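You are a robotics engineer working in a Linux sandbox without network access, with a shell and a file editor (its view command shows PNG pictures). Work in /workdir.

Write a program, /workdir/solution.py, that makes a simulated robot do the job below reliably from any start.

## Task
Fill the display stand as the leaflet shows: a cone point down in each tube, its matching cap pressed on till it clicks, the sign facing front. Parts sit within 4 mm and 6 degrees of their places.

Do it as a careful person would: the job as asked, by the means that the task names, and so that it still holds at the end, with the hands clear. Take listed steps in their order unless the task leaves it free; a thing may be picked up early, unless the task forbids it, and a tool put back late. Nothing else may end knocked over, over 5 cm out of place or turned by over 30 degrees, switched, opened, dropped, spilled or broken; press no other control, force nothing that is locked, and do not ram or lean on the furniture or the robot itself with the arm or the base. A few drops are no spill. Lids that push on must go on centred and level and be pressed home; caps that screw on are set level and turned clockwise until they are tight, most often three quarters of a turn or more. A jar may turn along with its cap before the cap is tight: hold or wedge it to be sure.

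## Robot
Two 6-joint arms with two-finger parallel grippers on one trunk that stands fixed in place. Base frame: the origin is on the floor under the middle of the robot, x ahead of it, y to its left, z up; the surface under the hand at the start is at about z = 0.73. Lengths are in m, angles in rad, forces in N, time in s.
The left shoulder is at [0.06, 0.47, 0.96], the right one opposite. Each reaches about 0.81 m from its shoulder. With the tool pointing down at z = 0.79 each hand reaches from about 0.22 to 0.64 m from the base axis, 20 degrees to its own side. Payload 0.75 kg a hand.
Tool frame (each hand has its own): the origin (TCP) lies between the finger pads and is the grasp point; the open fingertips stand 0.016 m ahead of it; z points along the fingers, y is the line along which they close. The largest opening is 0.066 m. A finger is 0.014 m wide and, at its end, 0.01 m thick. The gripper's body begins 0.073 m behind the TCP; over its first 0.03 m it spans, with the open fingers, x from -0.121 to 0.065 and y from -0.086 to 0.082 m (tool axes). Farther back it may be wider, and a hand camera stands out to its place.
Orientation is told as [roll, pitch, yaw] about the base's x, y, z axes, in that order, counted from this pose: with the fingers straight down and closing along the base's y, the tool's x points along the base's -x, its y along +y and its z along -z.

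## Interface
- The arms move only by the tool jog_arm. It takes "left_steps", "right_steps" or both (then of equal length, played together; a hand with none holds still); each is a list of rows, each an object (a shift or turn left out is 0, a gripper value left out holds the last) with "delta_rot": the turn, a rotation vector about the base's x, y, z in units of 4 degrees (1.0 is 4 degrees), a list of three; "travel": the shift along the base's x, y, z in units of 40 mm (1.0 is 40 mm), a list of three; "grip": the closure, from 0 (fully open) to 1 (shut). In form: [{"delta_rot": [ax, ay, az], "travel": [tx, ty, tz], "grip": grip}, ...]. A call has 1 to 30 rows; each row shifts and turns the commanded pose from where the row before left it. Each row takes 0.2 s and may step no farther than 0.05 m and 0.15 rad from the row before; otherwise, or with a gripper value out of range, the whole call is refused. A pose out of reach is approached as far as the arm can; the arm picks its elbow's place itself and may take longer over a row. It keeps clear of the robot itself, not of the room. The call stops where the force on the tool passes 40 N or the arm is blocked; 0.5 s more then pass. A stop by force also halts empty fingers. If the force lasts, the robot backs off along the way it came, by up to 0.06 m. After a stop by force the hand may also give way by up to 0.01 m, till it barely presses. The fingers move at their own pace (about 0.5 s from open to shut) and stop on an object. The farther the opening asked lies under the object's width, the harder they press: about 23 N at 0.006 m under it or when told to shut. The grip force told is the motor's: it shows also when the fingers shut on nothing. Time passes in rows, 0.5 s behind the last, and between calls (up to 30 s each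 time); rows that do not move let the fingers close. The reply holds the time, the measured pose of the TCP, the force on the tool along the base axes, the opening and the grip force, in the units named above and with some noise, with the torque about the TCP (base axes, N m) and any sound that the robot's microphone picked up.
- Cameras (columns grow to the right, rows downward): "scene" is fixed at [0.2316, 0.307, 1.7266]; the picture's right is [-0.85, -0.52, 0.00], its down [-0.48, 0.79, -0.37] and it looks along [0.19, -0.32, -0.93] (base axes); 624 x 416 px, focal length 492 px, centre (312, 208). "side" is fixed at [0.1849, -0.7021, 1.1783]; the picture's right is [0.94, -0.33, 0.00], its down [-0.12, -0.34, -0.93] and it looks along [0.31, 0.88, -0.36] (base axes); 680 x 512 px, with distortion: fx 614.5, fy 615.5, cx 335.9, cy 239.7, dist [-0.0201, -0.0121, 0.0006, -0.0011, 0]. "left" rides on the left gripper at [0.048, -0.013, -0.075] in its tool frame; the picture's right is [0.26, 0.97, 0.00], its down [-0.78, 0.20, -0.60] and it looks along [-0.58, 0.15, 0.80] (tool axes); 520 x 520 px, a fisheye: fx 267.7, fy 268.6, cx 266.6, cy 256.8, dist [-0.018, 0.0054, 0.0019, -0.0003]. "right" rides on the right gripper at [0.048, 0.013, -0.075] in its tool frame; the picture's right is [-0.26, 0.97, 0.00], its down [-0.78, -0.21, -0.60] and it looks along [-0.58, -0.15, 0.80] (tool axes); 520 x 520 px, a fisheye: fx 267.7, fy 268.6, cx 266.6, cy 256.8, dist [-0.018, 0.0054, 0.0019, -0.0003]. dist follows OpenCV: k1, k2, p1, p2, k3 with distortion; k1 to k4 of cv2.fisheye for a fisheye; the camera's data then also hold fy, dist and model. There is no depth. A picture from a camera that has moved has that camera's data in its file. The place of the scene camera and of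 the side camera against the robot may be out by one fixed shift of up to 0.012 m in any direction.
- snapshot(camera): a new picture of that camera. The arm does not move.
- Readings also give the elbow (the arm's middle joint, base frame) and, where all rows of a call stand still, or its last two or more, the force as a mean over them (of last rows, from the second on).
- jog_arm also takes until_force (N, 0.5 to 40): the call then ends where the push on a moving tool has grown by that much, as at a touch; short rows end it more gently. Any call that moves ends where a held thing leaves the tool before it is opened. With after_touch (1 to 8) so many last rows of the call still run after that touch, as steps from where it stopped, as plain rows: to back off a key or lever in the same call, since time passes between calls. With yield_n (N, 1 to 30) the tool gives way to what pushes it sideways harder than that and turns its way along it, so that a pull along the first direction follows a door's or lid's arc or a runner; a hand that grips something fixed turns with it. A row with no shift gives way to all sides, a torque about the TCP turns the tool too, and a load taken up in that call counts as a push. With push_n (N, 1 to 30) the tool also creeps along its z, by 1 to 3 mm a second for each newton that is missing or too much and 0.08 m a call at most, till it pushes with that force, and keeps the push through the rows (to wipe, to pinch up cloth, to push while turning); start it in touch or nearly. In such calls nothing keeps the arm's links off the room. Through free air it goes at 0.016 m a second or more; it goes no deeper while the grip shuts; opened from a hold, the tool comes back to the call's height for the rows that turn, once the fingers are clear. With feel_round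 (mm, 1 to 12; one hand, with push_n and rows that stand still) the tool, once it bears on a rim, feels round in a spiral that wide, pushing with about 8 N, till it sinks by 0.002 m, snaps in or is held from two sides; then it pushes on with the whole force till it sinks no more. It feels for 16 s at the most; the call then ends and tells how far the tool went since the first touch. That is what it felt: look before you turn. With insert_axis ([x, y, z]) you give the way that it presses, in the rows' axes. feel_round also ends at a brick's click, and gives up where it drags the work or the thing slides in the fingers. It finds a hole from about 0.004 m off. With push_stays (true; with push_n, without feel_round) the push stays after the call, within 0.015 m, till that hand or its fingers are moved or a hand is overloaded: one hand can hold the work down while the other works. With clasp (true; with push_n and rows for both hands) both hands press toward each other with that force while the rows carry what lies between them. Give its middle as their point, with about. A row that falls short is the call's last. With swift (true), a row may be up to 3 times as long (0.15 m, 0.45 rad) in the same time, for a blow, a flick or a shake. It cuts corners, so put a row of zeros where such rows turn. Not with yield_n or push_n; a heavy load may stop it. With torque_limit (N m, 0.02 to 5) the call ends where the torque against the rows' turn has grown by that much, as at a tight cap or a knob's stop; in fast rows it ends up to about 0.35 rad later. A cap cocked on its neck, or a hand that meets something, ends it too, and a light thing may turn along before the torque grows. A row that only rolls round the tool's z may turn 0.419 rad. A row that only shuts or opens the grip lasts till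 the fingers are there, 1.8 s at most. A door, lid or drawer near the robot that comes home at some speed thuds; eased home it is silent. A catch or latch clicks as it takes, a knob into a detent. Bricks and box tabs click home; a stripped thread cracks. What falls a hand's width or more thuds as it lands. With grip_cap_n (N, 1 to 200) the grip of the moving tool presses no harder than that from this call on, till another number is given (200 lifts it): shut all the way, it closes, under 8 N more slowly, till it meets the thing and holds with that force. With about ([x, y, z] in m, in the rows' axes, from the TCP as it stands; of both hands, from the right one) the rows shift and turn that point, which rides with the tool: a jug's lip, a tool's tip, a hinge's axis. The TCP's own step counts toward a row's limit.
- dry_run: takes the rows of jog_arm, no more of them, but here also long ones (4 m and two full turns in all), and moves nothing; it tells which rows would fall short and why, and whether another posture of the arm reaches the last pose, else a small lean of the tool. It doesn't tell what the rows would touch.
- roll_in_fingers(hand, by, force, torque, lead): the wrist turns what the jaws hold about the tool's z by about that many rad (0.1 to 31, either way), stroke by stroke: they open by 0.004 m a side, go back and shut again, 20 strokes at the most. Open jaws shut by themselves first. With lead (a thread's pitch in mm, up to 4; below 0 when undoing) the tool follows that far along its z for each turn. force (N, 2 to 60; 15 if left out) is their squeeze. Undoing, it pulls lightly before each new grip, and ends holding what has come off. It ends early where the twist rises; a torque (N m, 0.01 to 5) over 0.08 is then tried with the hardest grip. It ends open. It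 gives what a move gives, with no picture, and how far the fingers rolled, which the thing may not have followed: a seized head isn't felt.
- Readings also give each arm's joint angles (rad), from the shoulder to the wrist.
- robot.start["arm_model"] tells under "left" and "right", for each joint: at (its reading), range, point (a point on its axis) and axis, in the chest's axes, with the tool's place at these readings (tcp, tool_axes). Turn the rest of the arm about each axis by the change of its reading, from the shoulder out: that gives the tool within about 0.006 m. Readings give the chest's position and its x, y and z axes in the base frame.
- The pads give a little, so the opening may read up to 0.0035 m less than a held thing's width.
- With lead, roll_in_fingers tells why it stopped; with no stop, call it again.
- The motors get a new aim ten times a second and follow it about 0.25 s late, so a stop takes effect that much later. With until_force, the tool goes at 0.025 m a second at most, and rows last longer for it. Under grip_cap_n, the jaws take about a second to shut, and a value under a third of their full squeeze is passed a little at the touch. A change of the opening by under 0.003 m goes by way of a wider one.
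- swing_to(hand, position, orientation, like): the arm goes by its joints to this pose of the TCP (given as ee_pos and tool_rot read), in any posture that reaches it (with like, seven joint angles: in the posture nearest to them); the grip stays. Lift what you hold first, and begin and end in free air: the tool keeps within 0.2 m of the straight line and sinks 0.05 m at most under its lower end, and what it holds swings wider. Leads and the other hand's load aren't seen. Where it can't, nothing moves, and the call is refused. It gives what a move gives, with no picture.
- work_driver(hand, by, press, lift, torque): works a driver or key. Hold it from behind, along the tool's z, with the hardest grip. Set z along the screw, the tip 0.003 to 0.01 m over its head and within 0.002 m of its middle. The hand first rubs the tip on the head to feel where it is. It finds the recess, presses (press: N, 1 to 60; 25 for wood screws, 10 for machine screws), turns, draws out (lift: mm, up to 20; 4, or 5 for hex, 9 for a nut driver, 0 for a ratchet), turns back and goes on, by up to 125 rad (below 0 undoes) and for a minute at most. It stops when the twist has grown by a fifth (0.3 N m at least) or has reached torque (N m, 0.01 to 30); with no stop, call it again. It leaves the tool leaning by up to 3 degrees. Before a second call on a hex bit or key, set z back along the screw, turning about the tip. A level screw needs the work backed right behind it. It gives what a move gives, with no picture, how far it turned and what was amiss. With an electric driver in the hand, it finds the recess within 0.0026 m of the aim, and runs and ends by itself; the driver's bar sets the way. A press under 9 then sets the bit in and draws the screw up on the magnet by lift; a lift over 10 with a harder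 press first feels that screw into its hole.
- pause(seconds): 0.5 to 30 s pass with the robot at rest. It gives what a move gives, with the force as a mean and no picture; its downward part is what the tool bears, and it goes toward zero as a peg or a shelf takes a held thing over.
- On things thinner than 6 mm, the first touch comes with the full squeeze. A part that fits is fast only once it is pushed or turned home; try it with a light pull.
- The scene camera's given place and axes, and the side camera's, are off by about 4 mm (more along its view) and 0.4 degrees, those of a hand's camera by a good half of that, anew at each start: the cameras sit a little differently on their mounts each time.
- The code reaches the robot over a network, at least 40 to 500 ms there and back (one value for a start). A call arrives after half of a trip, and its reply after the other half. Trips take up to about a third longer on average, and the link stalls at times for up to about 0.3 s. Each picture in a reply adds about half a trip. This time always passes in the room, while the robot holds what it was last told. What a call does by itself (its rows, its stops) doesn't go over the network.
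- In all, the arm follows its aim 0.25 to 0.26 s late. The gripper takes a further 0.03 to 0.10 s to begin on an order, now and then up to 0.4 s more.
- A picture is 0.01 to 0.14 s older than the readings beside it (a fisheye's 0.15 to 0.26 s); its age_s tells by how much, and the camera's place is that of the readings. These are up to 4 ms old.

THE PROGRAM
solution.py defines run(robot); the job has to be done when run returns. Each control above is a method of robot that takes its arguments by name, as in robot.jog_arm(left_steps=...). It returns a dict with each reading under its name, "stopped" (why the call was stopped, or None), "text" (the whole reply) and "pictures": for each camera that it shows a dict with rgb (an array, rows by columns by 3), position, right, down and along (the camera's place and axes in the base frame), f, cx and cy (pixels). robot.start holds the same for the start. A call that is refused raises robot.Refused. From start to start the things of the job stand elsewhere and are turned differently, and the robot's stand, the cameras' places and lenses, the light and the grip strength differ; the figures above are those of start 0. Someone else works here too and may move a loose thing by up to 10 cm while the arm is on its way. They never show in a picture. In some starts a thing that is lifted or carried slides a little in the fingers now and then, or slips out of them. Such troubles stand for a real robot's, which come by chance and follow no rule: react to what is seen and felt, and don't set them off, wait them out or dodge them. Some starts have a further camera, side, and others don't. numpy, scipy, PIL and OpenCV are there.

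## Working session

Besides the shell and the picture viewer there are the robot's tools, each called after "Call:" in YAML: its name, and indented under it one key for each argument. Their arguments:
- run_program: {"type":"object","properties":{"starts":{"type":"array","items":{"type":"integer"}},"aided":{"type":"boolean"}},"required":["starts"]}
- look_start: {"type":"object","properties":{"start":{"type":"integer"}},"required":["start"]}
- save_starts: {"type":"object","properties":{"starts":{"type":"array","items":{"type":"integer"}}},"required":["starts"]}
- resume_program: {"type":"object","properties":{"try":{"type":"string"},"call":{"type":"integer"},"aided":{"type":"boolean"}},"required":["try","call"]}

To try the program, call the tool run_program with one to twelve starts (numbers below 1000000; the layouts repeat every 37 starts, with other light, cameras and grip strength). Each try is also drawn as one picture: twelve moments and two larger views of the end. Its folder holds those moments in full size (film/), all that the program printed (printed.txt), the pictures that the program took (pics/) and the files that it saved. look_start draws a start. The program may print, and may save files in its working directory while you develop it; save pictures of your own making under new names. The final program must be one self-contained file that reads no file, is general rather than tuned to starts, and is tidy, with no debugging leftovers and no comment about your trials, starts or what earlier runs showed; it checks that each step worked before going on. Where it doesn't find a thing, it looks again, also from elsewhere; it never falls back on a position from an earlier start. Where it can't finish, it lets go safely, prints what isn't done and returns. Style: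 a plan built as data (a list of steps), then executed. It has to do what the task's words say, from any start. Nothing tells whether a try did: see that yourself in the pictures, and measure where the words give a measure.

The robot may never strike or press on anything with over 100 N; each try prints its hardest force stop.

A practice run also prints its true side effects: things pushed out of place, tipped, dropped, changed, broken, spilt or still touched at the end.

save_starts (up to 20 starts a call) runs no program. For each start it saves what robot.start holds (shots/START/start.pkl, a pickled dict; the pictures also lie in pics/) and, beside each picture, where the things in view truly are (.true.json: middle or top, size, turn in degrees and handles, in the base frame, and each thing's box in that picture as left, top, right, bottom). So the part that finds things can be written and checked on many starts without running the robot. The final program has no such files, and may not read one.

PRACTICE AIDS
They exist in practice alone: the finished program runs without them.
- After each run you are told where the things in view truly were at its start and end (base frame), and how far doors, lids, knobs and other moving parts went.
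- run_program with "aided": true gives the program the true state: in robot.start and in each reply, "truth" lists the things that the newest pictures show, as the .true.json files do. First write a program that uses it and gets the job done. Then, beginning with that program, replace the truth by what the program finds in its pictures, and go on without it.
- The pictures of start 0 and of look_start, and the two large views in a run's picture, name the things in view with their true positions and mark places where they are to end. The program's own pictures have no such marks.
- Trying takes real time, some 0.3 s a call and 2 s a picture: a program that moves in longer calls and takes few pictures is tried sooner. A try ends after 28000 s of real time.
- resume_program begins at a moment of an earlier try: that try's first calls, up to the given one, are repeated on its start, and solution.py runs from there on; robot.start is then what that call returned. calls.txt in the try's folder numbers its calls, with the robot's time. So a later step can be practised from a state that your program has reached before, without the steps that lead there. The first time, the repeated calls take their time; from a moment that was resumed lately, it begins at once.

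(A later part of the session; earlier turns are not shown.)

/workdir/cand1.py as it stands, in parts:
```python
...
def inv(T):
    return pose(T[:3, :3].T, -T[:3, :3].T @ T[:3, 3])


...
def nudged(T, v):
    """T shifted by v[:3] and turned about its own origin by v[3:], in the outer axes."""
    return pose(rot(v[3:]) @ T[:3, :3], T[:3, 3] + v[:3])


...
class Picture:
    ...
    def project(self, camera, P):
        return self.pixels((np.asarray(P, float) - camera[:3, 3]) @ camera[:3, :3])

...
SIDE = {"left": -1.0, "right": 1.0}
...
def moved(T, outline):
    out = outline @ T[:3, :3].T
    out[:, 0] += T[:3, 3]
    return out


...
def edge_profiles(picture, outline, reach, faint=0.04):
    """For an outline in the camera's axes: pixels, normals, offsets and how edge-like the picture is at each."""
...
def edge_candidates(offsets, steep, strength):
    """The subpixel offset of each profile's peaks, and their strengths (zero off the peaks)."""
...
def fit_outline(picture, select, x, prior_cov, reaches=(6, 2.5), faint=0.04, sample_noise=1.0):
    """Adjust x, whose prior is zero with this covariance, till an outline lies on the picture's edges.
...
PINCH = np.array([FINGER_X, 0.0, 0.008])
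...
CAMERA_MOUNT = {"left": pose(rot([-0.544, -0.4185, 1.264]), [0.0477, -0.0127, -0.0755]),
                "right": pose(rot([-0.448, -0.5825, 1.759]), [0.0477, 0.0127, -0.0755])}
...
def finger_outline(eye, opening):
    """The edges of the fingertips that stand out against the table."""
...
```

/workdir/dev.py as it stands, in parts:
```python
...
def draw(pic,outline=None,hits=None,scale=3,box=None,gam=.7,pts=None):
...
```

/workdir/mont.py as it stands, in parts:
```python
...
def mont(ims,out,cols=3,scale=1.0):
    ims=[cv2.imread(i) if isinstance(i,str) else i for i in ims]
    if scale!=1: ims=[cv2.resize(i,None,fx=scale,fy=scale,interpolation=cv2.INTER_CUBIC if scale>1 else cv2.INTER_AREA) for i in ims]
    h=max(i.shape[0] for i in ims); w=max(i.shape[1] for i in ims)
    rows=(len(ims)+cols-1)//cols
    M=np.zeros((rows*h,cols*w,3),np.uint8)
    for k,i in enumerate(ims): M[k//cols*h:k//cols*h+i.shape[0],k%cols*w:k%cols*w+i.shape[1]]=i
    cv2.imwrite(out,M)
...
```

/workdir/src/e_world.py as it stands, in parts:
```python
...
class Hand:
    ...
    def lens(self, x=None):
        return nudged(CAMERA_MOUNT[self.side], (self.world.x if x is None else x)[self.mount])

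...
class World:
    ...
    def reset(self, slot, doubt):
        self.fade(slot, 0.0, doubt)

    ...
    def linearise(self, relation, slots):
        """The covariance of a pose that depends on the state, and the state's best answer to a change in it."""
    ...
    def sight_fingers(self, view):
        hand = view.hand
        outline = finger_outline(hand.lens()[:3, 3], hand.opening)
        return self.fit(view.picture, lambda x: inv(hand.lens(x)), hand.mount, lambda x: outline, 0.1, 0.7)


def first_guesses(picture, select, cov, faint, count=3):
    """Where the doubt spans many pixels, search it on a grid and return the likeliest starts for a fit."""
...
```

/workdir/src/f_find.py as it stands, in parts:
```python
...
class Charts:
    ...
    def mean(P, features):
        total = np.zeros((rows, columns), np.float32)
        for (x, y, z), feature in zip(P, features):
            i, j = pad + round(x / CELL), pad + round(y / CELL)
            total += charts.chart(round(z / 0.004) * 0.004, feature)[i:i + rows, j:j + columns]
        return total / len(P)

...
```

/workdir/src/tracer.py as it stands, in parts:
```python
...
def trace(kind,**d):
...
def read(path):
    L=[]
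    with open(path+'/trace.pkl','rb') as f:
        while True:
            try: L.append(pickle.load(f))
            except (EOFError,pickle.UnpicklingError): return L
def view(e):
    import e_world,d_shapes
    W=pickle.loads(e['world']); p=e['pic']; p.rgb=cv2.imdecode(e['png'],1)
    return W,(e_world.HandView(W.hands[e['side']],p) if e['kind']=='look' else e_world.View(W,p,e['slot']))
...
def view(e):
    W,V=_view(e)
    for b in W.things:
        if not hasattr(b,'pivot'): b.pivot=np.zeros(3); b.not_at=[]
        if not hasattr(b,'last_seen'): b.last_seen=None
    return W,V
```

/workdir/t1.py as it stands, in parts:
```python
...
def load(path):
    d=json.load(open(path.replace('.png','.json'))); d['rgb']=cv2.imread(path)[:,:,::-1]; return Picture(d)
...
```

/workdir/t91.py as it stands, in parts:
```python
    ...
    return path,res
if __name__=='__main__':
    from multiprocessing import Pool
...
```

View /workdir/v/a.png

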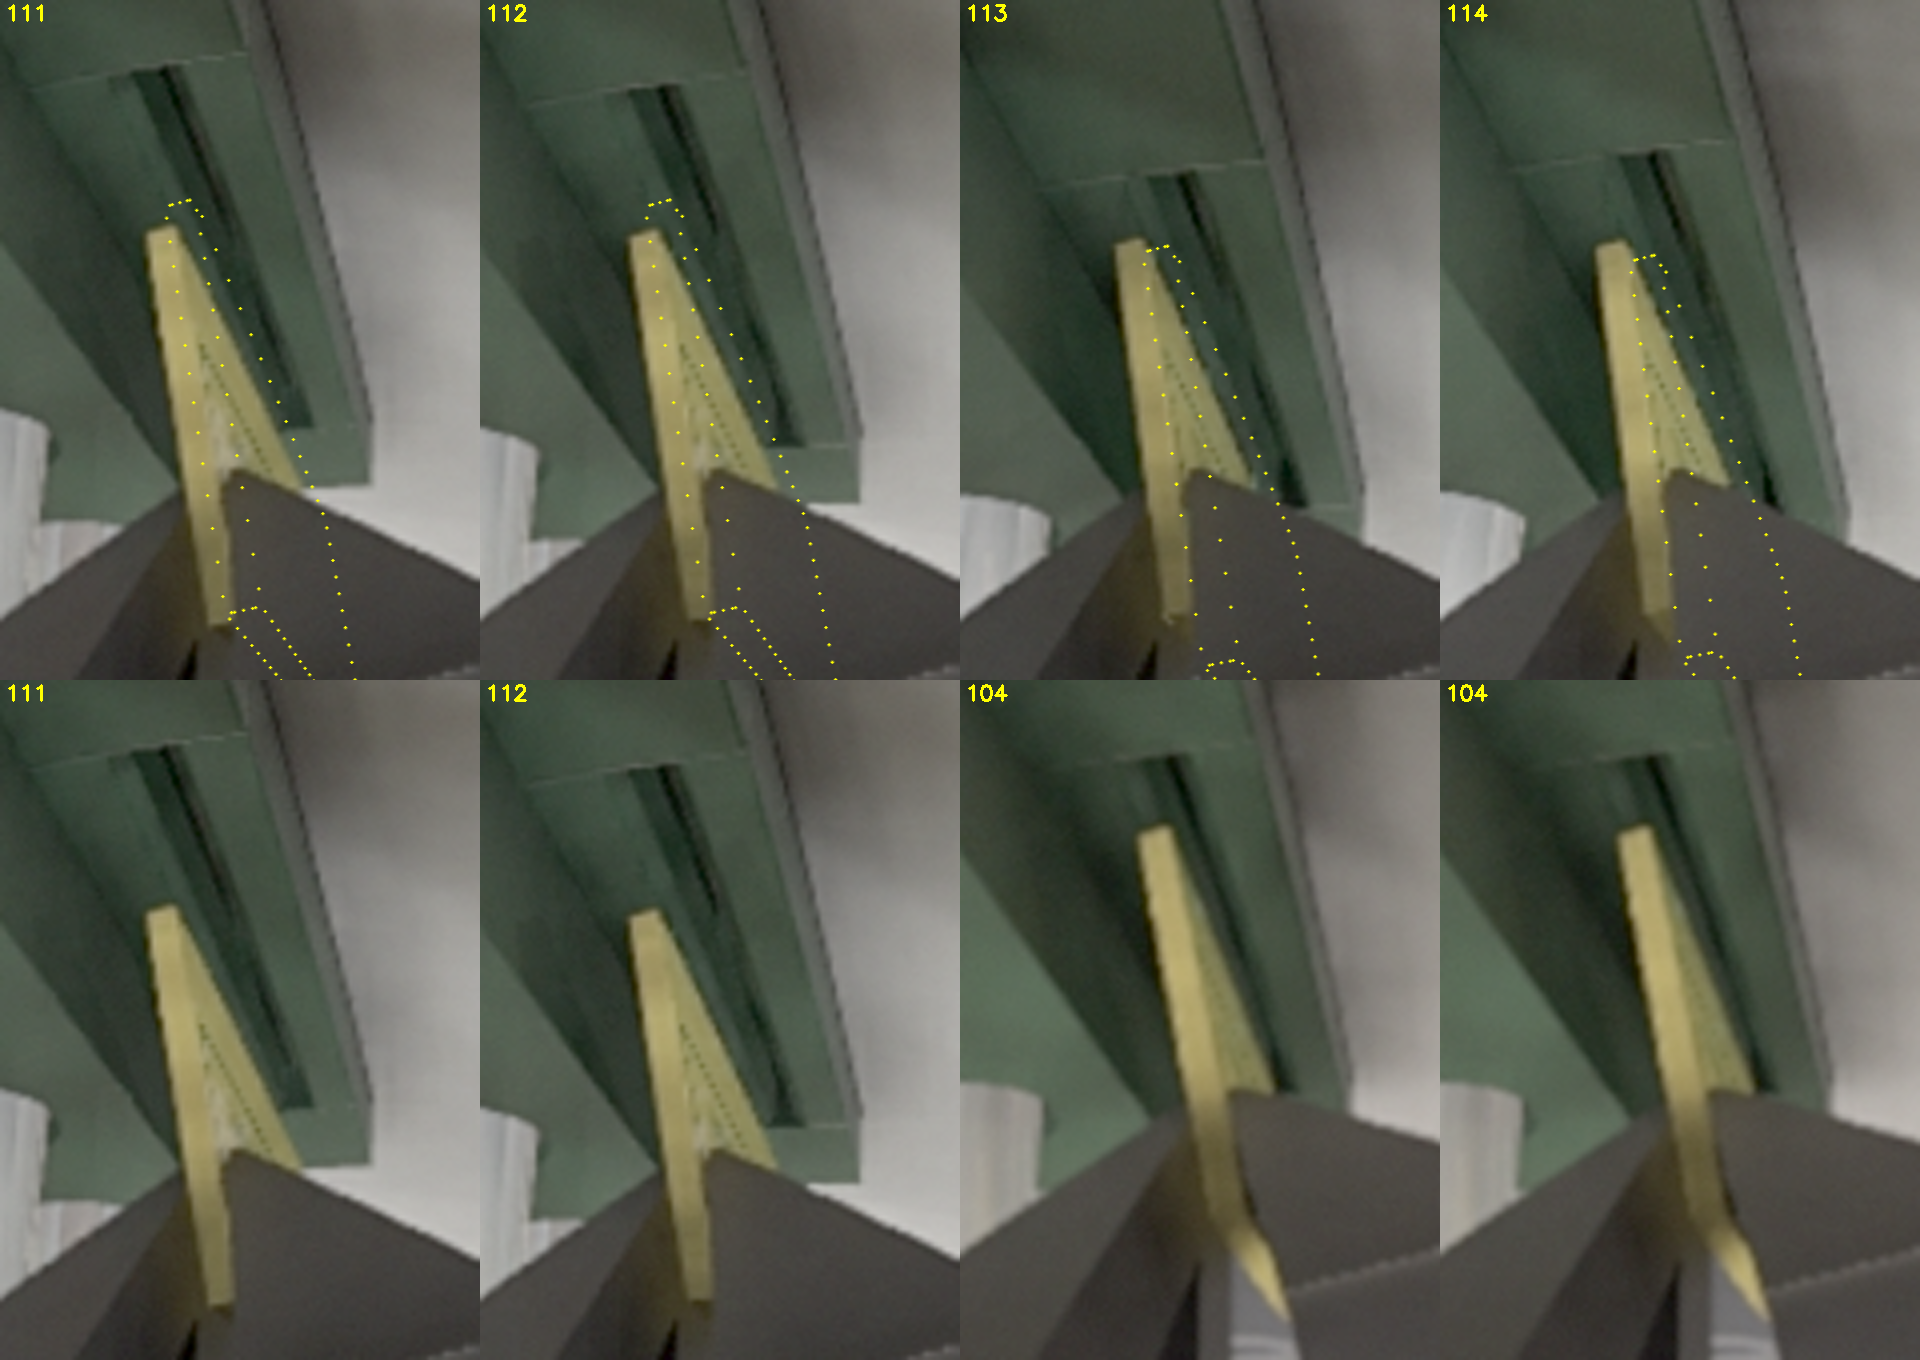

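```bash
cd /workdir && cat exp.py | head -40; cat > t92.py <<'E'
import sys
from exp import *
import tracer
from j_job import *
run=sys.argv[1]; side=sys.argv[2]
Lg=[e for e in tracer.read(glob.glob(f'runs/{run}')[0]) if e['kind']=='look' and e['side']==side]
for e in Lg[::int(sys.argv[3]) if len(sys.argv)>3 else 1]:
    W,V=tracer.view(e); h=V.hand
    s=W.sight_fingers(V)
    held=[b.name for b in W.things if b.parent is h]
    px0=V.picture.project(h.lens(),PINCH[None])[0]; px1=V.picture.project(h.lens(s.x),PINCH[None])[0]
    print(e['n'],'t%.0f'%e['t'],'w%.1f'%(h.opening*1000),held,(W.x[h.mount]*1000).round(1),(np.sqrt(np.diag(W.P)[h.mount])*1000).round(1),'fingers %.2f/%d s%.1f'%(s.share,len(s.hits),s.surprise),px0.round(1),(px1-px0).round(1))
E
python t92.py 035_start434 right
```

```text
import sys; sys.path.insert(0,'/workdir'); sys.path.insert(0,'/workdir/src')
from dev import *
import tracer
from h_plan import *
from truth import truth
def layout(robot):
    T=robot.start['truth']; T=T['things'] if isinstance(T,dict) else T
    c=[t for t in T if 'sign' in t['name']][0]['centre']
    return min(range(37),key=lambda s:np.linalg.norm(np.array([t for t in truth(s) if 'sign' in t['name']][0]['centre'])-c))
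def mk(W,name,shape,parent,local,doubt,colour=None):
    b=Body(W,name,shape,colour); b.put(parent,local,doubt); return b
FREE=np.array([.01,.01,0,0,0,.05])
def build(W,s):
    T=truth(s); B={}
    for name,key,shape in (('stand','stand',STAND),('tube rack','tube',TUBE_RACK),('cone rack','cone',CONE_RACK),('holder','sign',SIGN_HOLDER)):
        t=[t for t in T if key in t['name']]; B[name]=mk(W,name,shape,None,flat_pose(*np.mean([u['centre'][:2] for u in t],0),np.radians(t[0]['yaw']),TABLE),FREE*.3)
    B['tubes']=[mk(W,'tube',TUBE,B['tube rack'],pose(None,p),[.0004,.0004,1e-5,.006,.006,1e-5]) for p in TUBE_RACK.seats]
    B['cones']=[mk(W,'cone',CONE,B['cone rack'],pose(None,p),[.0004,.0004,1e-5,.01,.01,1e-5]) for p in CONE_RACK.seats]
    B['sign']=mk(W,'sign',SIGN,B['holder'],pose(None,SIGN_HOLDER.seats[0]),[.001,.0004,1e-5,.01,1e-5,.005])
    B['caps']=[mk(W,'cap',CAP,None,flat_pose(*t['centre'][:2],0,TABLE),[.003,.003,1e-5,1e-5,1e-5,1e-5],t['name']) for t in T if 'cap' in t['name']]
    return B
1 t24 w66.2 [] [0. 0. 0. 0. 0. 0.] [2. 2. 2. 3. 3. 3.] fingers 0.86/86 s5.2 [263.2 219.1] [-0.8 12.2]
2 t28 w66.2 [] [  2.9   0.6   3.3   2.6   1.6 -13.7] [0.2 0.2 0.3 2.2 2.4 1.9] fingers 0.91/86 s1.7 [262.4 231.3] [ 0.2 -0.1]
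3 t32 w66.2 [] [  2.9   0.5   3.1   0.6   3.  -14.4] [0.2 0.2 0.3 2.  2.2 1.8] fingers 0.90/86 s1.8 [262.3 231.2] [ 0.2 -0. ]
33 t241 w66.2 [] [  2.8   0.5   2.9   0.7   4.3 -14. ] [0.1 0.2 0.2 1.9 2.  1.8] fingers 0.78/86 s1.6 [262.3 231.2] [ 0.2 -0.1]
45 t324 w28.0 [] [  2.8   0.3   2.8  -1.    4.4 -14.8] [0.1 0.2 0.2 1.8 2.  1.8] fingers 0.09/58 s1.9 [262.3 231.2] [-0.   0.4]
46 t339 w12.0 ['cone'] [  2.9   0.3   2.8  -1.5   3.4 -14.9] [0.1 0.2 0.2 1.8 1.9 1.8] fingers 0.00/58 s2.7 [262.3 231.1] [-0.2  0.5]
47 t344 w12.6 ['cone'] [  2.9   0.4   2.8  -1.3   3.8 -14.2] [0.1 0.2 0.2 1.7 1.9 1.8] fingers 0.00/58 s0.4 [262.2 231.2] [-0.   0.1]
48 t348 w12.6 ['cone'] [  2.9   0.4   2.8  -1.3   3.7 -14.1] [0.1 0.2 0.2 1.7 1.9 1.8] fingers 0.00/58 s0.5 [262.1 231.2] [-0.   0.1]
49 t356 w28.4 [] [  2.9   0.4   2.8  -1.2   3.8 -14.1] [0.1 0.2 0.2 1.7 1.9 1.8] fingers 0.07/58 s2.5 [262.1 231.2] [-0.1  0.5]
61 t440 w28.4 [] [  2.9   0.4   2.8  -1.5   3.8 -14.2] [0.1 0.2 0.2 1.7 1.9 1.8] fingers 0.03/58 s2.0 [262.1 231.2] [-0.   0.4]
62 t442 w28.4 [] [  2.9   0.4   2.8  -1.8   3.8 -14.3] [0.1 0.2 0.2 1.7 1.8 1.8] fingers 0.09/58 s2.5 [262.1 231.2] [-0.   0.5]
63 t454 w12.1 ['cone'] [  2.9   0.3   2.8  -2.1   3.8 -14.4] [0.1 0.2 0.2 1.7 1.8 1.8] fingers 0.02/58 s2.2 [262.1 231.1] [-0.1  0.4]
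64 t457 w12.1 ['cone'] [  2.9   0.4   2.8  -2.6   3.9 -13.4] [0.1 0.2 0.2 1.7 1.8 1.7] fingers 0.00/58 s1.0 [261.9 231.2] [-0.1  0.2]
65 t462 w12.1 ['cone'] [  2.8   0.5   2.8  -2.4   4.2 -13.1] [0.1 0.2 0.2 1.7 1.8 1.7] fingers 0.09/58 s2.5 [261.9 231.2] [-0.1  0.5]
66 t469 w28.1 [] [  2.8   0.5   2.8  -2.4   4.2 -13. ] [0.1 0.2 0.2 1.6 1.8 1.7] fingers 0.26/58 s2.3 [261.9 231.2] [0.  0.4]
107 t735 w66.2 [] [  2.8   0.5   2.8  -2.3   4.3 -13. ] [0.1 0.2 0.2 1.6 1.8 1.7] fingers 0.78/86 s2.2 [261.9 231.2] [ 0.3 -0.2]
108 t747 w20.3 [] [  2.7   0.6   2.7  -1.1   5.4 -12.3] [0.1 0.2 0.2 1.6 1.7 1.7] fingers 0.02/58 s0.1 [261.9 231.3] [ 0. -0.]
109 t750 w20.3 [] [  2.7   0.6   2.6  -0.8   6.8 -12.1] [0.1 0.2 0.2 1.5 1.6 1.7] fingers 0.00/58 s0.1 [261.9 231.3] [ 0. -0.]
110 t763 w2.1 ['sign'] [  2.6   0.7   2.6   0.1   8.  -11.7] [0.1 0.2 0.2 1.4 1.6 1.7] fingers 0.00/58 s0.6 [262.  231.3] [-0.1  0.1]
111 t767 w2.1 ['sign'] [  2.6   0.7   2.6   0.1   7.9 -11.7] [0.1 0.2 0.2 1.4 1.6 1.7] fingers 0.00/58 s0.5 [262.  231.3] [-0.   0.1]
112 t774 w2.1 ['sign'] [  2.6   0.8   2.6   1.1   7.8 -11.3] [0.1 0.2 0.2 1.4 1.5 1.7] fingers 0.00/58 s0.4 [262.  231.3] [-0.   0.1]
113 t781 w2.1 ['sign'] [  2.6   0.8   2.6   1.4   7.8 -11.4] [0.1 0.2 0.2 1.4 1.5 1.6] fingers 0.00/58 s0.1 [262.  231.3] [-0.  0.]
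114 t787 w2.1 ['sign'] [  2.6   0.8   2.6   1.7   7.9 -11.2] [0.1 0.2 0.2 1.3 1.5 1.6] fingers 0.03/58 s0.0 [262.  231.3] [ 0. -0.]
115 t794 w2.1 ['sign'] [  2.6   0.8   2.6   1.7   8.  -11.2] [0.1 0.2 0.2 1.3 1.5 1.6] fingers 0.02/58 s0.2 [262.  231.3] [-0.  0.]
116 t801 w1.7 ['sign'] [  2.6   0.9   2.6   1.6   8.1 -11. ] [0.1 0.2 0.2 1.3 1.5 1.6] fingers 0.00/58 s0.4 [262.  231.3] [-0.   0.1]
117 t810 w1.7 ['sign'] [  2.6   0.8   2.6   1.6   8.  -11.4] [0.1 0.2 0.2 1.3 1.5 1.5] fingers 0.00/58 s1.7 [262.  231.2] [-0.1  0.3]
118 t820 w1.7 ['sign'] [  2.6   0.8   2.6   1.7   8.1 -11.6] [0.1 0.2 0.2 1.3 1.5 1.5] fingers 0.00/58 s2.1 [262.1 231.3] [-0.1  0.4]
119 t824 w1.7 ['sign'] [  2.6   0.8   2.6   1.9   7.7 -11.5] [0.1 0.2 0.2 1.3 1.5 1.5] fingers 0.00/58 s1.6 [262.1 231.2] [-0.1  0.3]
120 t832 w1.7 ['sign'] [  2.6   0.8   2.6   1.8   7.6 -11.5] [0.1 0.2 0.2 1.2 1.5 1.5] fingers 0.00/58 s1.2 [262.1 231.2] [-0.1  0.2]
121 t838 w1.7 ['sign'] [  2.6   0.8   2.6   1.8   7.8 -11.6] [0.1 0.2 0.2 1.2 1.5 1.4] fingers 0.00/58 s0.5 [262.1 231.2] [-0.   0.1]
125 t871 w1.7 ['sign'] [  2.6   0.8   2.6   1.9   7.9 -11.5] [0.1 0.2 0.2 1.2 1.5 1.4] fingers 0.02/58 s2.0 [262.1 231.2] [-0.1  0.4]
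126 t874 w1.7 ['sign'] [  2.6   0.8   2.6   1.8   7.9 -11.7] [0.1 0.2 0.2 1.2 1.5 1.4] fingers 0.02/58 s1.5 [262.1 231.3] [-0.1  0.3]
127 t886 w1.7 ['sign'] [  2.6   0.8   2.6   2.    7.9 -11.5] [0.1 0.2 0.2 1.1 1.5 1.4] fingers 0.00/58 s2.0 [262.1 231.3] [-0.1  0.4]
```

```bash
cd /workdir && python t92.py 035_start471 right | head -30 | cut -c1-170; cat > t93.py <<'E'
import sys
from exp import *
import tracer
from j_job import *
ims=[]
for run,ns in eval(sys.argv[1]):
    Lg=[e for e in tracer.read(glob.glob(f'runs/{run}')[0]) if e['kind'] in('look','room')]
    for n in ns:
        W,V=tracer.view(Lg[n]); h=V.hand
        o=finger_outline(h.lens()[:3,3],h.opening)
        pts=V.picture.project(h.lens(),o[:,0])
        im=draw(V.picture,pts=pts,scale=2,box=(110,150,430,400),gam=.6); cv2.putText(im,run[-3:]+' '+str(n),(5,20),0,.7,(0,255,255),2); ims.append(im)
mont(ims,'v/m.png',3)
E
python t93.py "[('035_start434',[2,61,111]),('035_start471',[2,101,104])]"
```

```text
1 t24 w66.1 [] [0. 0. 0. 0. 0. 0.] [2. 2. 2. 3. 3. 3.] fingers 0.93/86 s1.5 [263.2 219.1] [ 3.3 -5.1]
2 t28 w66.1 [] [-1.3 -1.5 -0.9 -1.3  0.4  2.9] [0.2 0.2 0.2 2.  2.4 1.7] fingers 1.00/86 s0.8 [266.5 214. ] [ 0. -0.]
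3 t32 w66.1 [] [-1.3 -1.5 -0.9 -1.4  0.1  2.8] [0.2 0.2 0.2 1.9 2.1 1.7] fingers 1.00/86 s0.8 [266.5 214. ] [-0.  0.]
33 t247 w66.1 [] [-1.3 -1.5 -0.9 -0.9  0.   3.1] [0.1 0.2 0.2 1.8 2.  1.7] fingers 0.88/86 s0.7 [266.5 214. ] [-0.  0.]
46 t333 w27.7 [] [-1.2 -1.6 -0.9 -1.7 -0.5  2.7] [0.1 0.2 0.2 1.7 1.9 1.7] fingers 0.86/58 s1.4 [266.5 214. ] [-0.2  0. ]
47 t335 w27.7 [] [-1.2 -1.6 -0.8 -2.2 -1.3  2.5] [0.1 0.2 0.2 1.7 1.9 1.7] fingers 0.78/58 s1.4 [266.5 213.9] [-0.2  0.1]
48 t349 w11.8 ['cone'] [-1.2 -1.6 -0.9 -2.2 -0.8  2.5] [0.1 0.2 0.2 1.7 1.9 1.6] fingers 0.81/58 s0.3 [266.5 213.9] [-0.  0.]
49 t352 w11.8 ['cone'] [-1.2 -1.6 -0.9 -2.2 -0.7  2.7] [0.1 0.2 0.2 1.7 1.8 1.6] fingers 0.76/58 s0.4 [266.4 214. ] [-0.  -0.1]
50 t355 w11.8 ['cone'] [-1.2 -1.6 -0.9 -2.2 -0.6  2.8] [0.1 0.2 0.2 1.6 1.8 1.6] fingers 0.76/58 s0.2 [266.4 214. ] [-0.  0.]
51 t361 w27.8 [] [-1.2 -1.6 -0.9 -2.3 -0.3  2.7] [0.1 0.2 0.2 1.6 1.8 1.6] fingers 1.00/58 s0.2 [266.4 214. ] [ 0. -0.]
52 t366 w27.8 [] [-1.2 -1.6 -0.9 -2.3 -0.2  2.7] [0.1 0.2 0.2 1.6 1.8 1.6] fingers 0.95/58 s0.2 [266.4 214. ] [-0. -0.]
53 t379 w12.0 ['cone'] [-1.2 -1.5 -0.9 -1.9 -0.8  2.9] [0.1 0.2 0.2 1.6 1.8 1.6] fingers 0.78/58 s0.3 [266.4 214. ] [0. 0.]
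54 t382 w12.0 ['cone'] [-1.2 -1.5 -0.9 -2.1 -0.7  3.5] [0.1 0.2 0.2 1.6 1.8 1.6] fingers 0.76/58 s0.4 [266.4 214. ] [0. 0.]
55 t386 w12.0 ['cone'] [-1.2 -1.5 -0.9 -2.2 -0.6  3.6] [0.1 0.2 0.2 1.6 1.8 1.6] fingers 0.81/58 s0.5 [266.4 214. ] [0. 0.]
56 t392 w28.1 [] [-1.2 -1.5 -0.9 -2.2 -0.6  3.6] [0.1 0.2 0.2 1.6 1.8 1.6] fingers 1.00/58 s1.1 [266.3 214. ] [ 0.2 -0. ]
63 t444 w28.1 [] [-1.2 -1.6 -1.  -3.  -0.4  3.2] [0.1 0.2 0.2 1.6 1.8 1.6] fingers 0.90/58 s0.7 [266.4 214. ] [0.1 0. ]
64 t446 w28.1 [] [-1.2 -1.6 -1.  -3.  -0.6  3.1] [0.1 0.2 0.2 1.6 1.8 1.6] fingers 1.00/58 s0.8 [266.4 214. ] [0.1 0. ]
65 t457 w11.7 ['cone'] [-1.2 -1.5 -0.9 -2.4 -1.   3.5] [0.1 0.2 0.2 1.5 1.7 1.6] fingers 0.74/58 s0.6 [266.3 214. ] [-0.  -0.1]
66 t460 w11.7 ['cone'] [-1.2 -1.5 -0.9 -1.9 -1.2  3.6] [0.1 0.2 0.2 1.5 1.7 1.6] fingers 0.62/58 s0.3 [266.3 214. ] [-0. -0.]
67 t464 w11.7 ['cone'] [-1.2 -1.5 -0.9 -2.  -1.3  3.5] [0.1 0.2 0.2 1.5 1.7 1.6] fingers 0.62/58 s0.6 [266.3 214. ] [-0.  -0.1]
68 t470 w27.9 [] [-1.2 -1.5 -0.9 -2.1 -1.1  3.5] [0.1 0.2 0.2 1.5 1.7 1.6] fingers 0.97/58 s0.6 [266.3 214. ] [0.1 0. ]
100 t672 w65.8 [] [-1.2 -1.5 -0.9 -1.9 -1.1  3.6] [0.1 0.2 0.2 1.5 1.7 1.6] fingers 0.86/86 s0.9 [266.3 214. ] [0. 0.]
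101 t683 w20.8 [] [-1.2 -1.4 -0.9 -1.4 -0.6  3.8] [0.1 0.2 0.2 1.5 1.6 1.6] fingers 0.69/58 s0.4 [266.3 214. ] [0. 0.]
102 t685 w20.8 [] [-1.2 -1.4 -0.9 -0.7 -0.5  4.2] [0.1 0.2 0.2 1.4 1.5 1.5] fingers 0.74/58 s0.5 [266.4 214. ] [0.  0.1]
103 t698 w1.5 ['sign'] [-1.3 -1.3 -1.   0.2  0.8  4.6] [0.1 0.2 0.2 1.4 1.5 1.5] fingers 0.88/58 s1.3 [266.4 214. ] [-0.2 -0.1]
104 t702 w1.5 ['sign'] [-1.3 -1.3 -1.   0.1  0.8  4.3] [0.1 0.2 0.2 1.3 1.5 1.5] fingers 0.69/58 s1.3 [266.4 214. ] [-0.2 -0.1]
105 t718 w66.2 [] [-1.3 -1.3 -1.   0.2  0.8  4.4] [0.1 0.2 0.2 1.3 1.5 1.4] fingers 0.99/86 s0.7 [266.4 214. ] [ 0. -0.]
```

View /workdir/v/m.png

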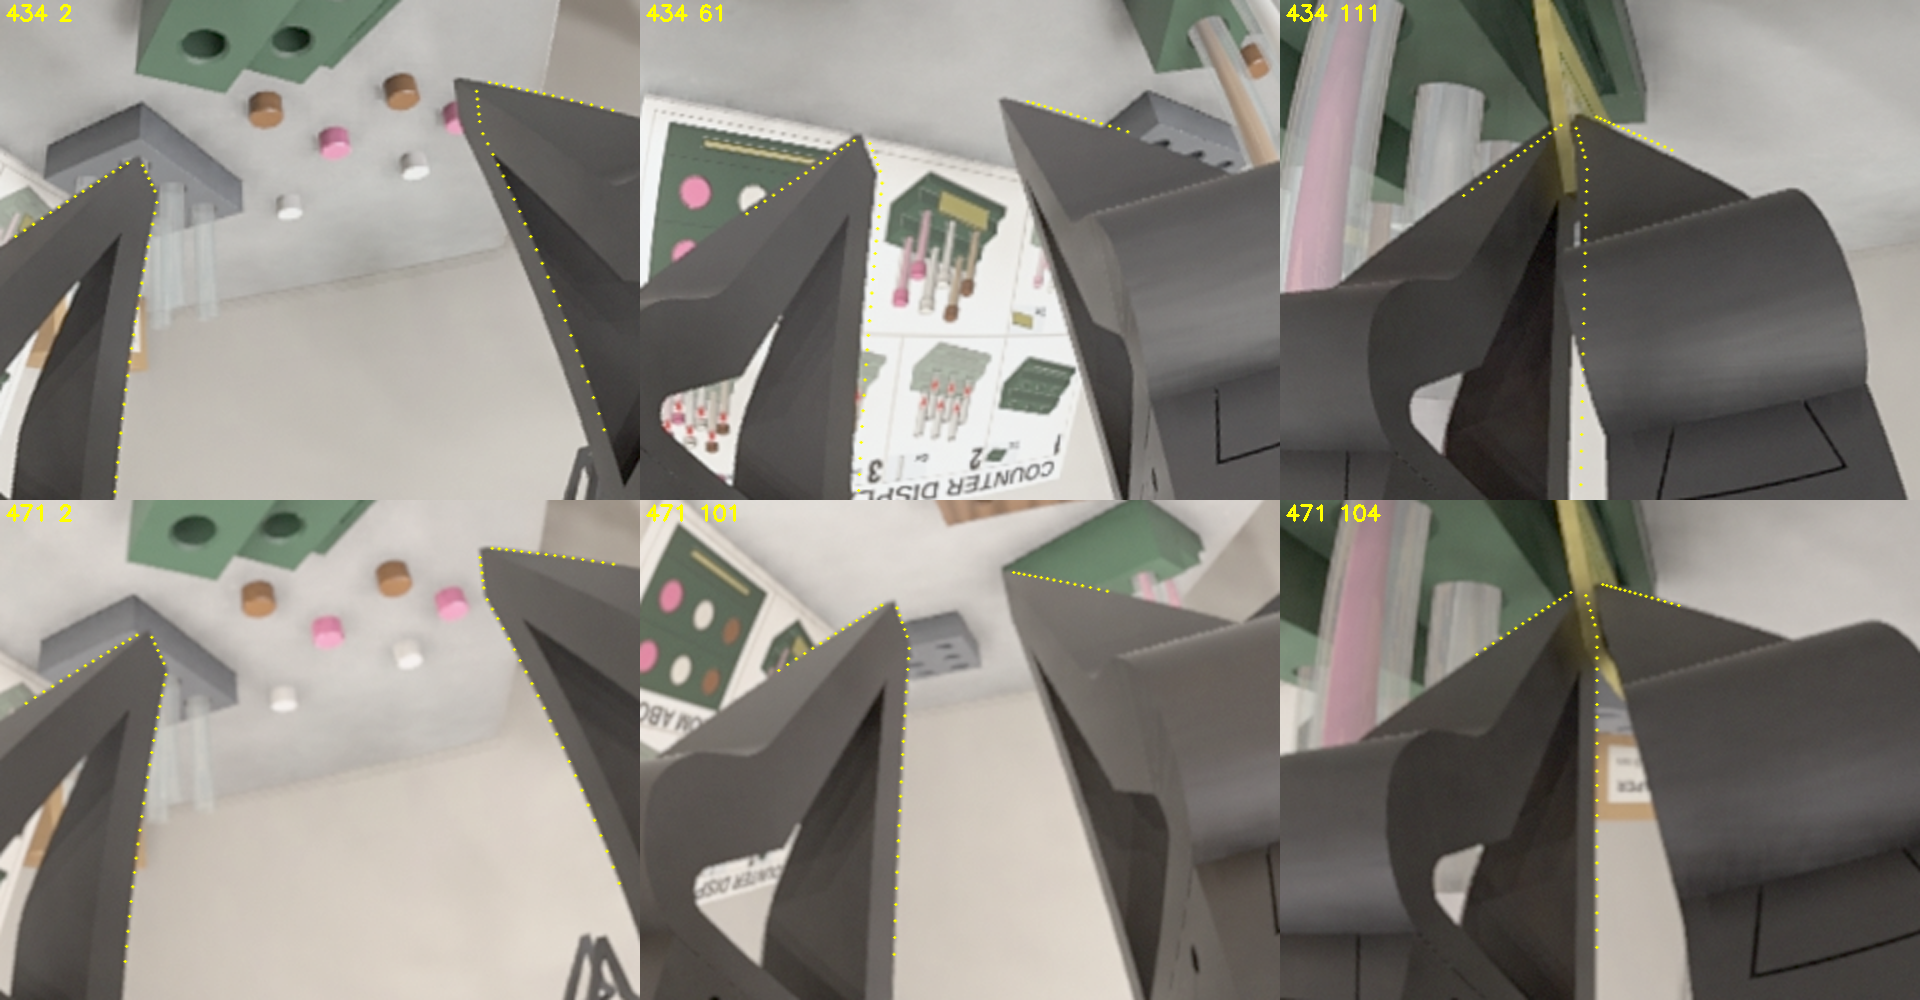

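```bash
cd /workdir && cat > t94.py <<'E'
import sys,os
from exp import *
import tracer,pickle
from j_job import *
out={}
for d in sorted(glob.glob('runs/*/trace.pkl')):
    d=os.path.dirname(d)
    if int(d[5:8])<17: continue
    try: Lg=[e for e in tracer.read(d) if e['kind']=='look']
    except Exception as ex: print(d,ex); continue
    for side in SIDE:
        L=[e for e in Lg if e['side']==side]
        if len(L)<8: continue
        op=[e for e in L if e['opening']>0.064][:5]; small=[e for e in L if e['opening']<0.04]
        small=small[::max(1,len(small)//5)][:5]
        keep=[]
        try:
            for e in op+small:
                W,V=tracer.view(e); keep.append(dict(pic=e['pic'].__class__.__new__(e['pic'].__class__),png=e['png'],opening=e['opening'],mount=W.x[V.hand.mount].copy()))
                keep[-1]['pic'].__dict__.update(e['pic'].__dict__); keep[-1]['pic'].rgb=None
        except Exception as ex: print(d,ex); continue
        out[d[5:],side]=keep
pickle.dump(out,open('fing.pkl','wb')); print(len(out))
E
export OMP_NUM_THREADS=1 OPENBLAS_NUM_THREADS=1; time python t94.py; ls -la fing.pkl; ls shots | wc -l
```

```text
61
-rw-r--r-- 1 agent agent 193246801 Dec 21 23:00 fing.pkl
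37
real	0m18.984s
user	0m10.293s
sys	0m2.865s
```

```bash
cd /workdir; cat > t95.py <<'E'
import sys,os
from exp import *
import tracer,pickle
from j_job import *
D=pickle.load(open('fing.pkl','rb'))
def share(side,k,mount):
    p=k['pic']; p.rgb=cv2.imdecode(k['png'],1)
    lens=nudged(CAMERA_MOUNT[side],mount)
    o=moved(inv(lens),finger_outline(lens[:3,3],k['opening']))
    px,n,*pr=edge_profiles(p,o,2.5,0.1); f,s=edge_candidates(*pr); p.rgb=None
    return float((((np.abs(f)<1.3)*s).max(1)>0.3).mean())
if __name__=='__main__':
  for (run,side),L in D.items():
    m=L[1]['mount']
    print(run,side,(m*1000).round(1),' '.join('%.2f'%share(side,k,m) for k in L if k['opening']>.06),'|',' '.join('%.2f'%share(side,k,m) for k in L if k['opening']<.06))
E
python t95.py
```

```text
017_start10 right [-1.1 -0.7  3.6  1.1  2.  -1.2] 0.92 0.90 0.93 | 0.98 0.74 0.62 0.62 0.67
017_start15 right [ 0.7 -0.3 -1.3  1.7 -1.8 -0.2] 0.95 1.00 0.86 | 0.57 0.86 0.86 0.86 0.86
017_start2 right [-3.5 -0.2  3.6 -2.  -1.2  3.8] 0.92 0.91 0.88 | 1.00 0.88 0.55 0.26 0.41
017_start21 left [-2.   2.8  1.5 -0.8  0.6 -1.8] 1.00 0.99 0.87 | 0.91 0.97 0.83 0.79 0.91
017_start21 right [ 1.6 -1.3 -0.4 -1.  -1.6  2.3] 0.88 0.99 0.77 | 1.00 0.78 0.91 0.90 0.86
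017_start24 right [ 1.8 -1.7 -1.3  2.7  0.3  1.9] 1.00 0.94 0.99 0.91 | 0.91 0.72 0.34 0.22 0.34
018_start0 left [-1.1 -1.5 -0.2  2.9 -1.  -3.9] 1.00 0.98 0.74 0.67 | 0.57 0.78 0.53 0.67 0.67
018_start0 right [-0.8 -1.4 -0.9  1.6 -0.7  0.8] 0.97 1.00 1.00 0.86 | 1.00 0.55 0.86 0.86
018_start10 right [-1.1 -0.7  3.6  1.   2.  -1.4] 0.93 0.88 0.94 0.84 | 1.00 0.83 0.83 0.67 0.83
018_start14 right [-0.7  0.9  2.6  1.5  1.6 -0.1] 0.84 0.98 0.98 1.00 0.88 | 0.90 0.76 0.83 0.84 0.84
018_start15 left [ 0.9 -0.9 -2.1 -0.9 -1.  -0.1] 0.93 0.86 0.98 0.88 | 0.97 0.62 0.40 0.69 0.72
018_start15 right [ 0.6 -0.3 -1.3  1.9 -1.6 -0.2] 0.95 0.99 0.86 0.78 | 0.98 0.97 0.86 0.83
018_start21 left [-2.   2.8  1.5 -0.9  0.6 -1.8] 1.00 0.99 0.86 0.92 | 0.91 0.69 0.69 0.76 0.69
018_start21 right [ 1.6 -1.3 -0.4 -1.  -1.6  2.4] 0.86 0.99 0.76 0.86 | 0.93 1.00 0.83 0.83
020_start132 left [ 4.  -0.1 -1.9 -4.6 -0.1  1.5] 1.00 0.98 0.94 | 1.00 1.00 0.90 0.90 0.93
020_start132 right [ 3.2 -0.1 -1.5 -0.6 -0.7  3.6] 0.88 1.00 0.85 0.72 0.88 | 0.94 0.86
021_start152 left [ 0.3  1.  -0.1 -2.9 -0.3  1.5] 0.98 0.87 0.92 0.88 0.86 | 0.99 1.00 0.78 0.84 0.98
022_start152 left [ 0.3  1.  -0.1 -3.1 -0.2  1.7] 1.00 0.86 0.93 | 0.98 0.97 0.84 1.00 0.92
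022_start152 right [ 2.8 -0.3 -2.5  0.4 -0.7  0.9] 0.98 1.00 0.93 1.00 0.86 | 
022_start171 left [ 0.7  0.4  1.3 -1.3  0.7 -2.2] 0.90 0.97 0.93 | 0.98 0.97 0.83 0.91 0.90
022_start171 right [-0.9 -1.5  1.1 -0.5  1.6  5. ] 0.85 0.98 0.97 0.76 0.76 | 0.65
023_start100 left [-0.8 -0.1  3.1 -3.2  1.5  2.8] 0.77 0.95 0.73 0.86 0.95 | 0.93 1.00 0.97 0.94
023_start100 right [-0.3  0.1  3.2 -0.5  0.6  3.3] 0.81 0.87 0.77 0.83 0.95 | 0.74 0.55 0.97 0.83 0.83
023_start101 left [-2.3  0.4  1.4 -1.2  0.4 -3.1] 0.92 0.85 0.94 0.94 0.90 | 0.98 0.98 0.84 0.98 1.00
023_start101 right [ 0.6  0.6  0.8 -1.2  0.7  1.5] 0.97 1.00 0.99 0.93 0.98 | 0.88 0.81 0.24 0.66 0.74
023_start102 left [ 1.8 -2.2 -0.8  0.4  0.1  0.6] 0.88 0.90 0.95 0.79 0.91 | 0.95 0.81 0.86 0.95
023_start102 right [-0.9 -2.2  0.9  0.9 -0.   0.4] 0.97 1.00 0.97 0.97 1.00 | 0.95 0.83 0.78 0.74 0.94
023_start103 left [-3.1 -1.2  4.4 -1.2 -0.7 -0.7] 0.95 0.92 0.95 0.99 0.93 | 1.00 0.98 0.93 1.00
023_start103 right [-1.6 -1.3  0.7 -3.5  0.4  4. ] 0.80 0.98 0.97 0.92 0.93 | 0.79 0.74 0.98 0.79 0.76
024_start100 left [-0.8 -0.1  3.1 -3.5  1.5  3.1] 0.76 0.95 0.71 0.95 | 0.91 0.90 0.78 0.74 0.78
024_start100 right [-0.3  0.1  3.2 -0.5  0.6  3.4] 0.81 0.87 0.77 0.83 0.73 | 0.90 0.81 0.78 0.72 0.95
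025_start105 left [-1.   1.5  3.  -3.8 -1.3 -0.3] 0.92 0.98 0.78 0.90 0.88 | 0.98 0.81 0.95 0.94 0.99
025_start105 right [ 2.7  2.  -2.8  2.1  0.8 -0.9] 0.91 0.98 0.73 0.67 0.87 | 0.88 0.84 0.88 0.79 0.83
031_start220 left [-0.6 -1.5 -3.1 -2.6 -1.4  1.2] 0.87 0.88 0.99 | 0.93 1.00 1.00 0.94 0.88
031_start220 right [-0.9 -1.8  4.8  2.3 -0.3 -3.7] 0.98 0.99 0.94 0.87 0.98 | 0.92 0.86 0.74 0.86 1.00
031_start221 left [ 2.8  1.1 -1.4 -2.8  1.1  2.4] 0.98 0.94 0.91 0.94 0.86 | 0.98 0.84 0.98 0.77 0.81
031_start221 right [ 1.6 -0.2 -1.5  1.7  0.6  1.7] 0.93 1.00 0.80 0.93 0.77 | 0.67 0.81 0.81 0.97 0.83
031_start229 left [ 1.7 -0.6 -2.  -1.9  1.6 -0.8] 0.95 0.92 0.77 | 0.99 0.86 0.52 0.72 0.64
031_start229 right [-0.1  0.1  1.   3.1  0.5 -0.8] 0.90 0.78 0.83 0.65 0.98 | 0.74 1.00 0.79 0.81 0.79
031_start231 left [ 2.2 -1.4  1.  -0.8  0.8 -0.3] 0.94 0.88 0.88 0.99 | 0.98 0.97 0.98 0.76 0.78
031_start231 right [-0.1 -0.1  1.3  0.9 -0.5  2.1] 0.94 0.94 0.93 0.95 0.97 | 0.84 0.55 1.00 0.83 1.00
031_start232 left [-2.1 -0.8 -1.4  0.5 -0.4 -2.3] 0.91 0.91 0.88 | 0.95 0.95 0.95 0.79 0.60
031_start232 right [-0.8 -1.6  1.9 -0.2 -2.   0.8] 0.91 0.90 0.94 0.79 0.81 | 0.71 0.84 0.84 1.00 0.78
031_start234 left [ 3.9 -1.8 -1.8  0.1  0.3  0.9] 0.84 0.98 0.72 | 0.91 0.62 1.00 1.00 0.87
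031_start234 right [ 0.5 -0.1 -0.1  0.1  0.9  1.2] 0.81 0.97 0.95 0.83 1.00 | 1.00 0.84 0.84 1.00 0.95
031_start235 left [ 4.6  0.1 -1.5 -0.2  0.8 -2. ] 0.99 0.86 0.78 0.87 0.91 | 0.98 1.00 0.97 0.78 0.91
031_start235 right [-0.9  0.9 -2.1 -2.1 -0.6  3.8] 0.97 0.91 0.87 0.99 0.76 | 0.55 0.74 1.00 0.83 0.98
031_start236 left [ 1.7 -0.8  3.6 -0.7  0.2 -1.1] 0.90 1.00 0.83 0.93 | 0.90 1.00 0.86 0.90 0.76
031_start236 right [-1.4 -0.5  2.4  1.6 -0.4  1.3] 0.91 0.98 0.98 0.91 0.99 | 0.95 0.97 0.83 0.83 0.97
031_start266 left [ 0.1  1.7  5.3  1.3  1.5 -3.1] 0.92 0.94 0.76 | 1.00 0.79 0.93 0.90 0.74
031_start266 right [ 0.6 -0.  -0.5  3.7  0.9  0.2] 0.88 0.93 0.91 0.70 0.99 | 0.84 0.95 0.81 0.81 0.83
031_start303 left [-1.9 -0.6  4.7 -0.7  1.  -0.3] 0.93 1.00 0.85 | 1.00 0.88 1.00 0.78 0.85
031_start303 right [ 0.1 -1.   2.   4.8 -0.4 -2.5] 0.94 0.97 0.98 0.93 1.00 | 0.97 1.00 0.83 0.81 0.83
031_start340 left [ 1.7  0.6 -2.9 -1.   0.3 -2.5] 0.93 0.92 0.78 | 1.00 0.91 0.93 0.88 0.91
031_start340 right [ 0.2 -1.6  0.5  0.7 -0.6  1.9] 0.90 0.94 0.94 0.76 1.00 | 0.58 0.83 0.69 0.81 0.83
031_start377 left [ 0.2 -1.2 -0.2 -0.7 -1.5  1.2] 0.95 0.91 0.78 | 1.00 0.98 0.98 0.78 0.88
031_start377 right [ 0.   0.9 -1.1 -2.5 -0.2  3.1] 0.93 0.92 0.91 0.73 1.00 | 0.71 0.86 0.76 1.00 0.83
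035_start434 left [-3.3 -0.3  3.  -1.8 -0.6  0.9] 0.92 0.91 0.98 0.88 0.99 | 0.98 0.95 0.83 0.88 0.84
035_start434 right [  2.9   0.6   3.3   2.6   1.6 -13.7] 0.87 0.92 0.90 0.78 0.78 | 0.09 0.02 0.21 0.00 0.00
035_start471 left [-1.5  1.   2.3 -0.3  1.5 -1.8] 0.90 0.79 0.93 | 0.97 0.83 0.84 0.83 0.87
035_start471 right [-1.3 -1.5 -0.9 -1.3  0.4  2.9] 0.93 1.00 1.00 0.90 0.86 | 0.88 0.76 0.76 1.00 0.97
```

```bash
cd /workdir && cat > t96.py <<'E'
import sys,os
from exp import *
import tracer,pickle,e_world
from j_job import *
Lg=[e for e in tracer.read('runs/035_start434') if e['kind']=='look' and e['side']=='right']
for e in Lg[:3]:
    W,V=tracer.view(e); h=V.hand
    W.reset(h.mount,[0.002]*3+[0.003]*3)
    outline=finger_outline(h.lens()[:3,3],h.opening)
    rel=lambda x: inv(h.lens(x))
    cov,gain=W.linearise(rel,h.mount)
    select=lambda y:(lambda z: moved(rel(W.x+gain@z),outline))
    for y in first_guesses(V.picture,select,cov,0.1,count=6):
        f=fit_outline(V.picture,select,y,cov,(5,2.5),0.1,0.7)
        print(((gain@y)[h.mount]*1000).round(1),'->',((gain@f.x)[h.mount]*1000).round(1),f.hits.sum(),'%.1f'%(f.x@np.linalg.solve(cov,f.x))**.5)
    print()
E
python t96.py; python - <<'E'
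import pickle,numpy as np,sys
sys.path.insert(0,'/workdir/src')
import tracer
D=pickle.load(open('/workdir/fing.pkl','rb'))
M=np.array([L[1]['mount'] for k,L in D.items() if k!=('035_start434','right')])*1000
print(M.mean(0).round(2),M.std(0).round(2),np.abs(M).max(0).round(1))
E
```

```text
[ 3.4  2.5  0.9 -0.4  0.6 -0.3] -> [  2.9   0.6   3.3   2.3   1.7 -13.8] 74 5.2
[-1.1  5.8  0.1 -0.9 -0.1 -1. ] -> [-0.5  5.4  7.  -1.   1.4 -3.9] 44 4.6

[ 3.4  2.5  0.9 -0.4  0.6 -0.3] -> [  2.9   0.6   3.3   2.6   1.8 -13.8] 78 5.2
[ 3.5  3.9  1.  -0.6  0.7 -0.6] -> [ 4.8  4.2 -3.1  1.1  1.1  1.2] 86 3.6
[-0.8  0.1 -0.2 -0.  -0.1 -0. ] -> [  2.7   0.8   3.    2.1   2.5 -10.8] 74 4.3
[-1.1  5.8  0.1 -0.9 -0.1 -1. ] -> [-2.   6.  -1.5 -0.1 -0.2 -1.7] 40 3.3
[-4.4  4.  -0.7 -0.6 -0.7 -0.8] -> [-5.4  3.9 -4.5  0.1 -1.6 -1.6] 35 4.1

[ 3.4  2.5  0.9 -0.4  0.6 -0.3] -> [  2.9   0.6   3.4   2.4   1.4 -13.8] 77 5.2
[-1.1  5.8  0.1 -0.9 -0.1 -1. ] -> [-1.6  5.9  0.4 -0.1 -0.3 -1. ] 30 3.1

[ 0.1  -0.28  0.63 -0.31  0.09  0.52] [1.78 1.14 2.21 1.96 1.02 2.11] [4.6 2.8 5.3 4.8 2.  5. ]
```

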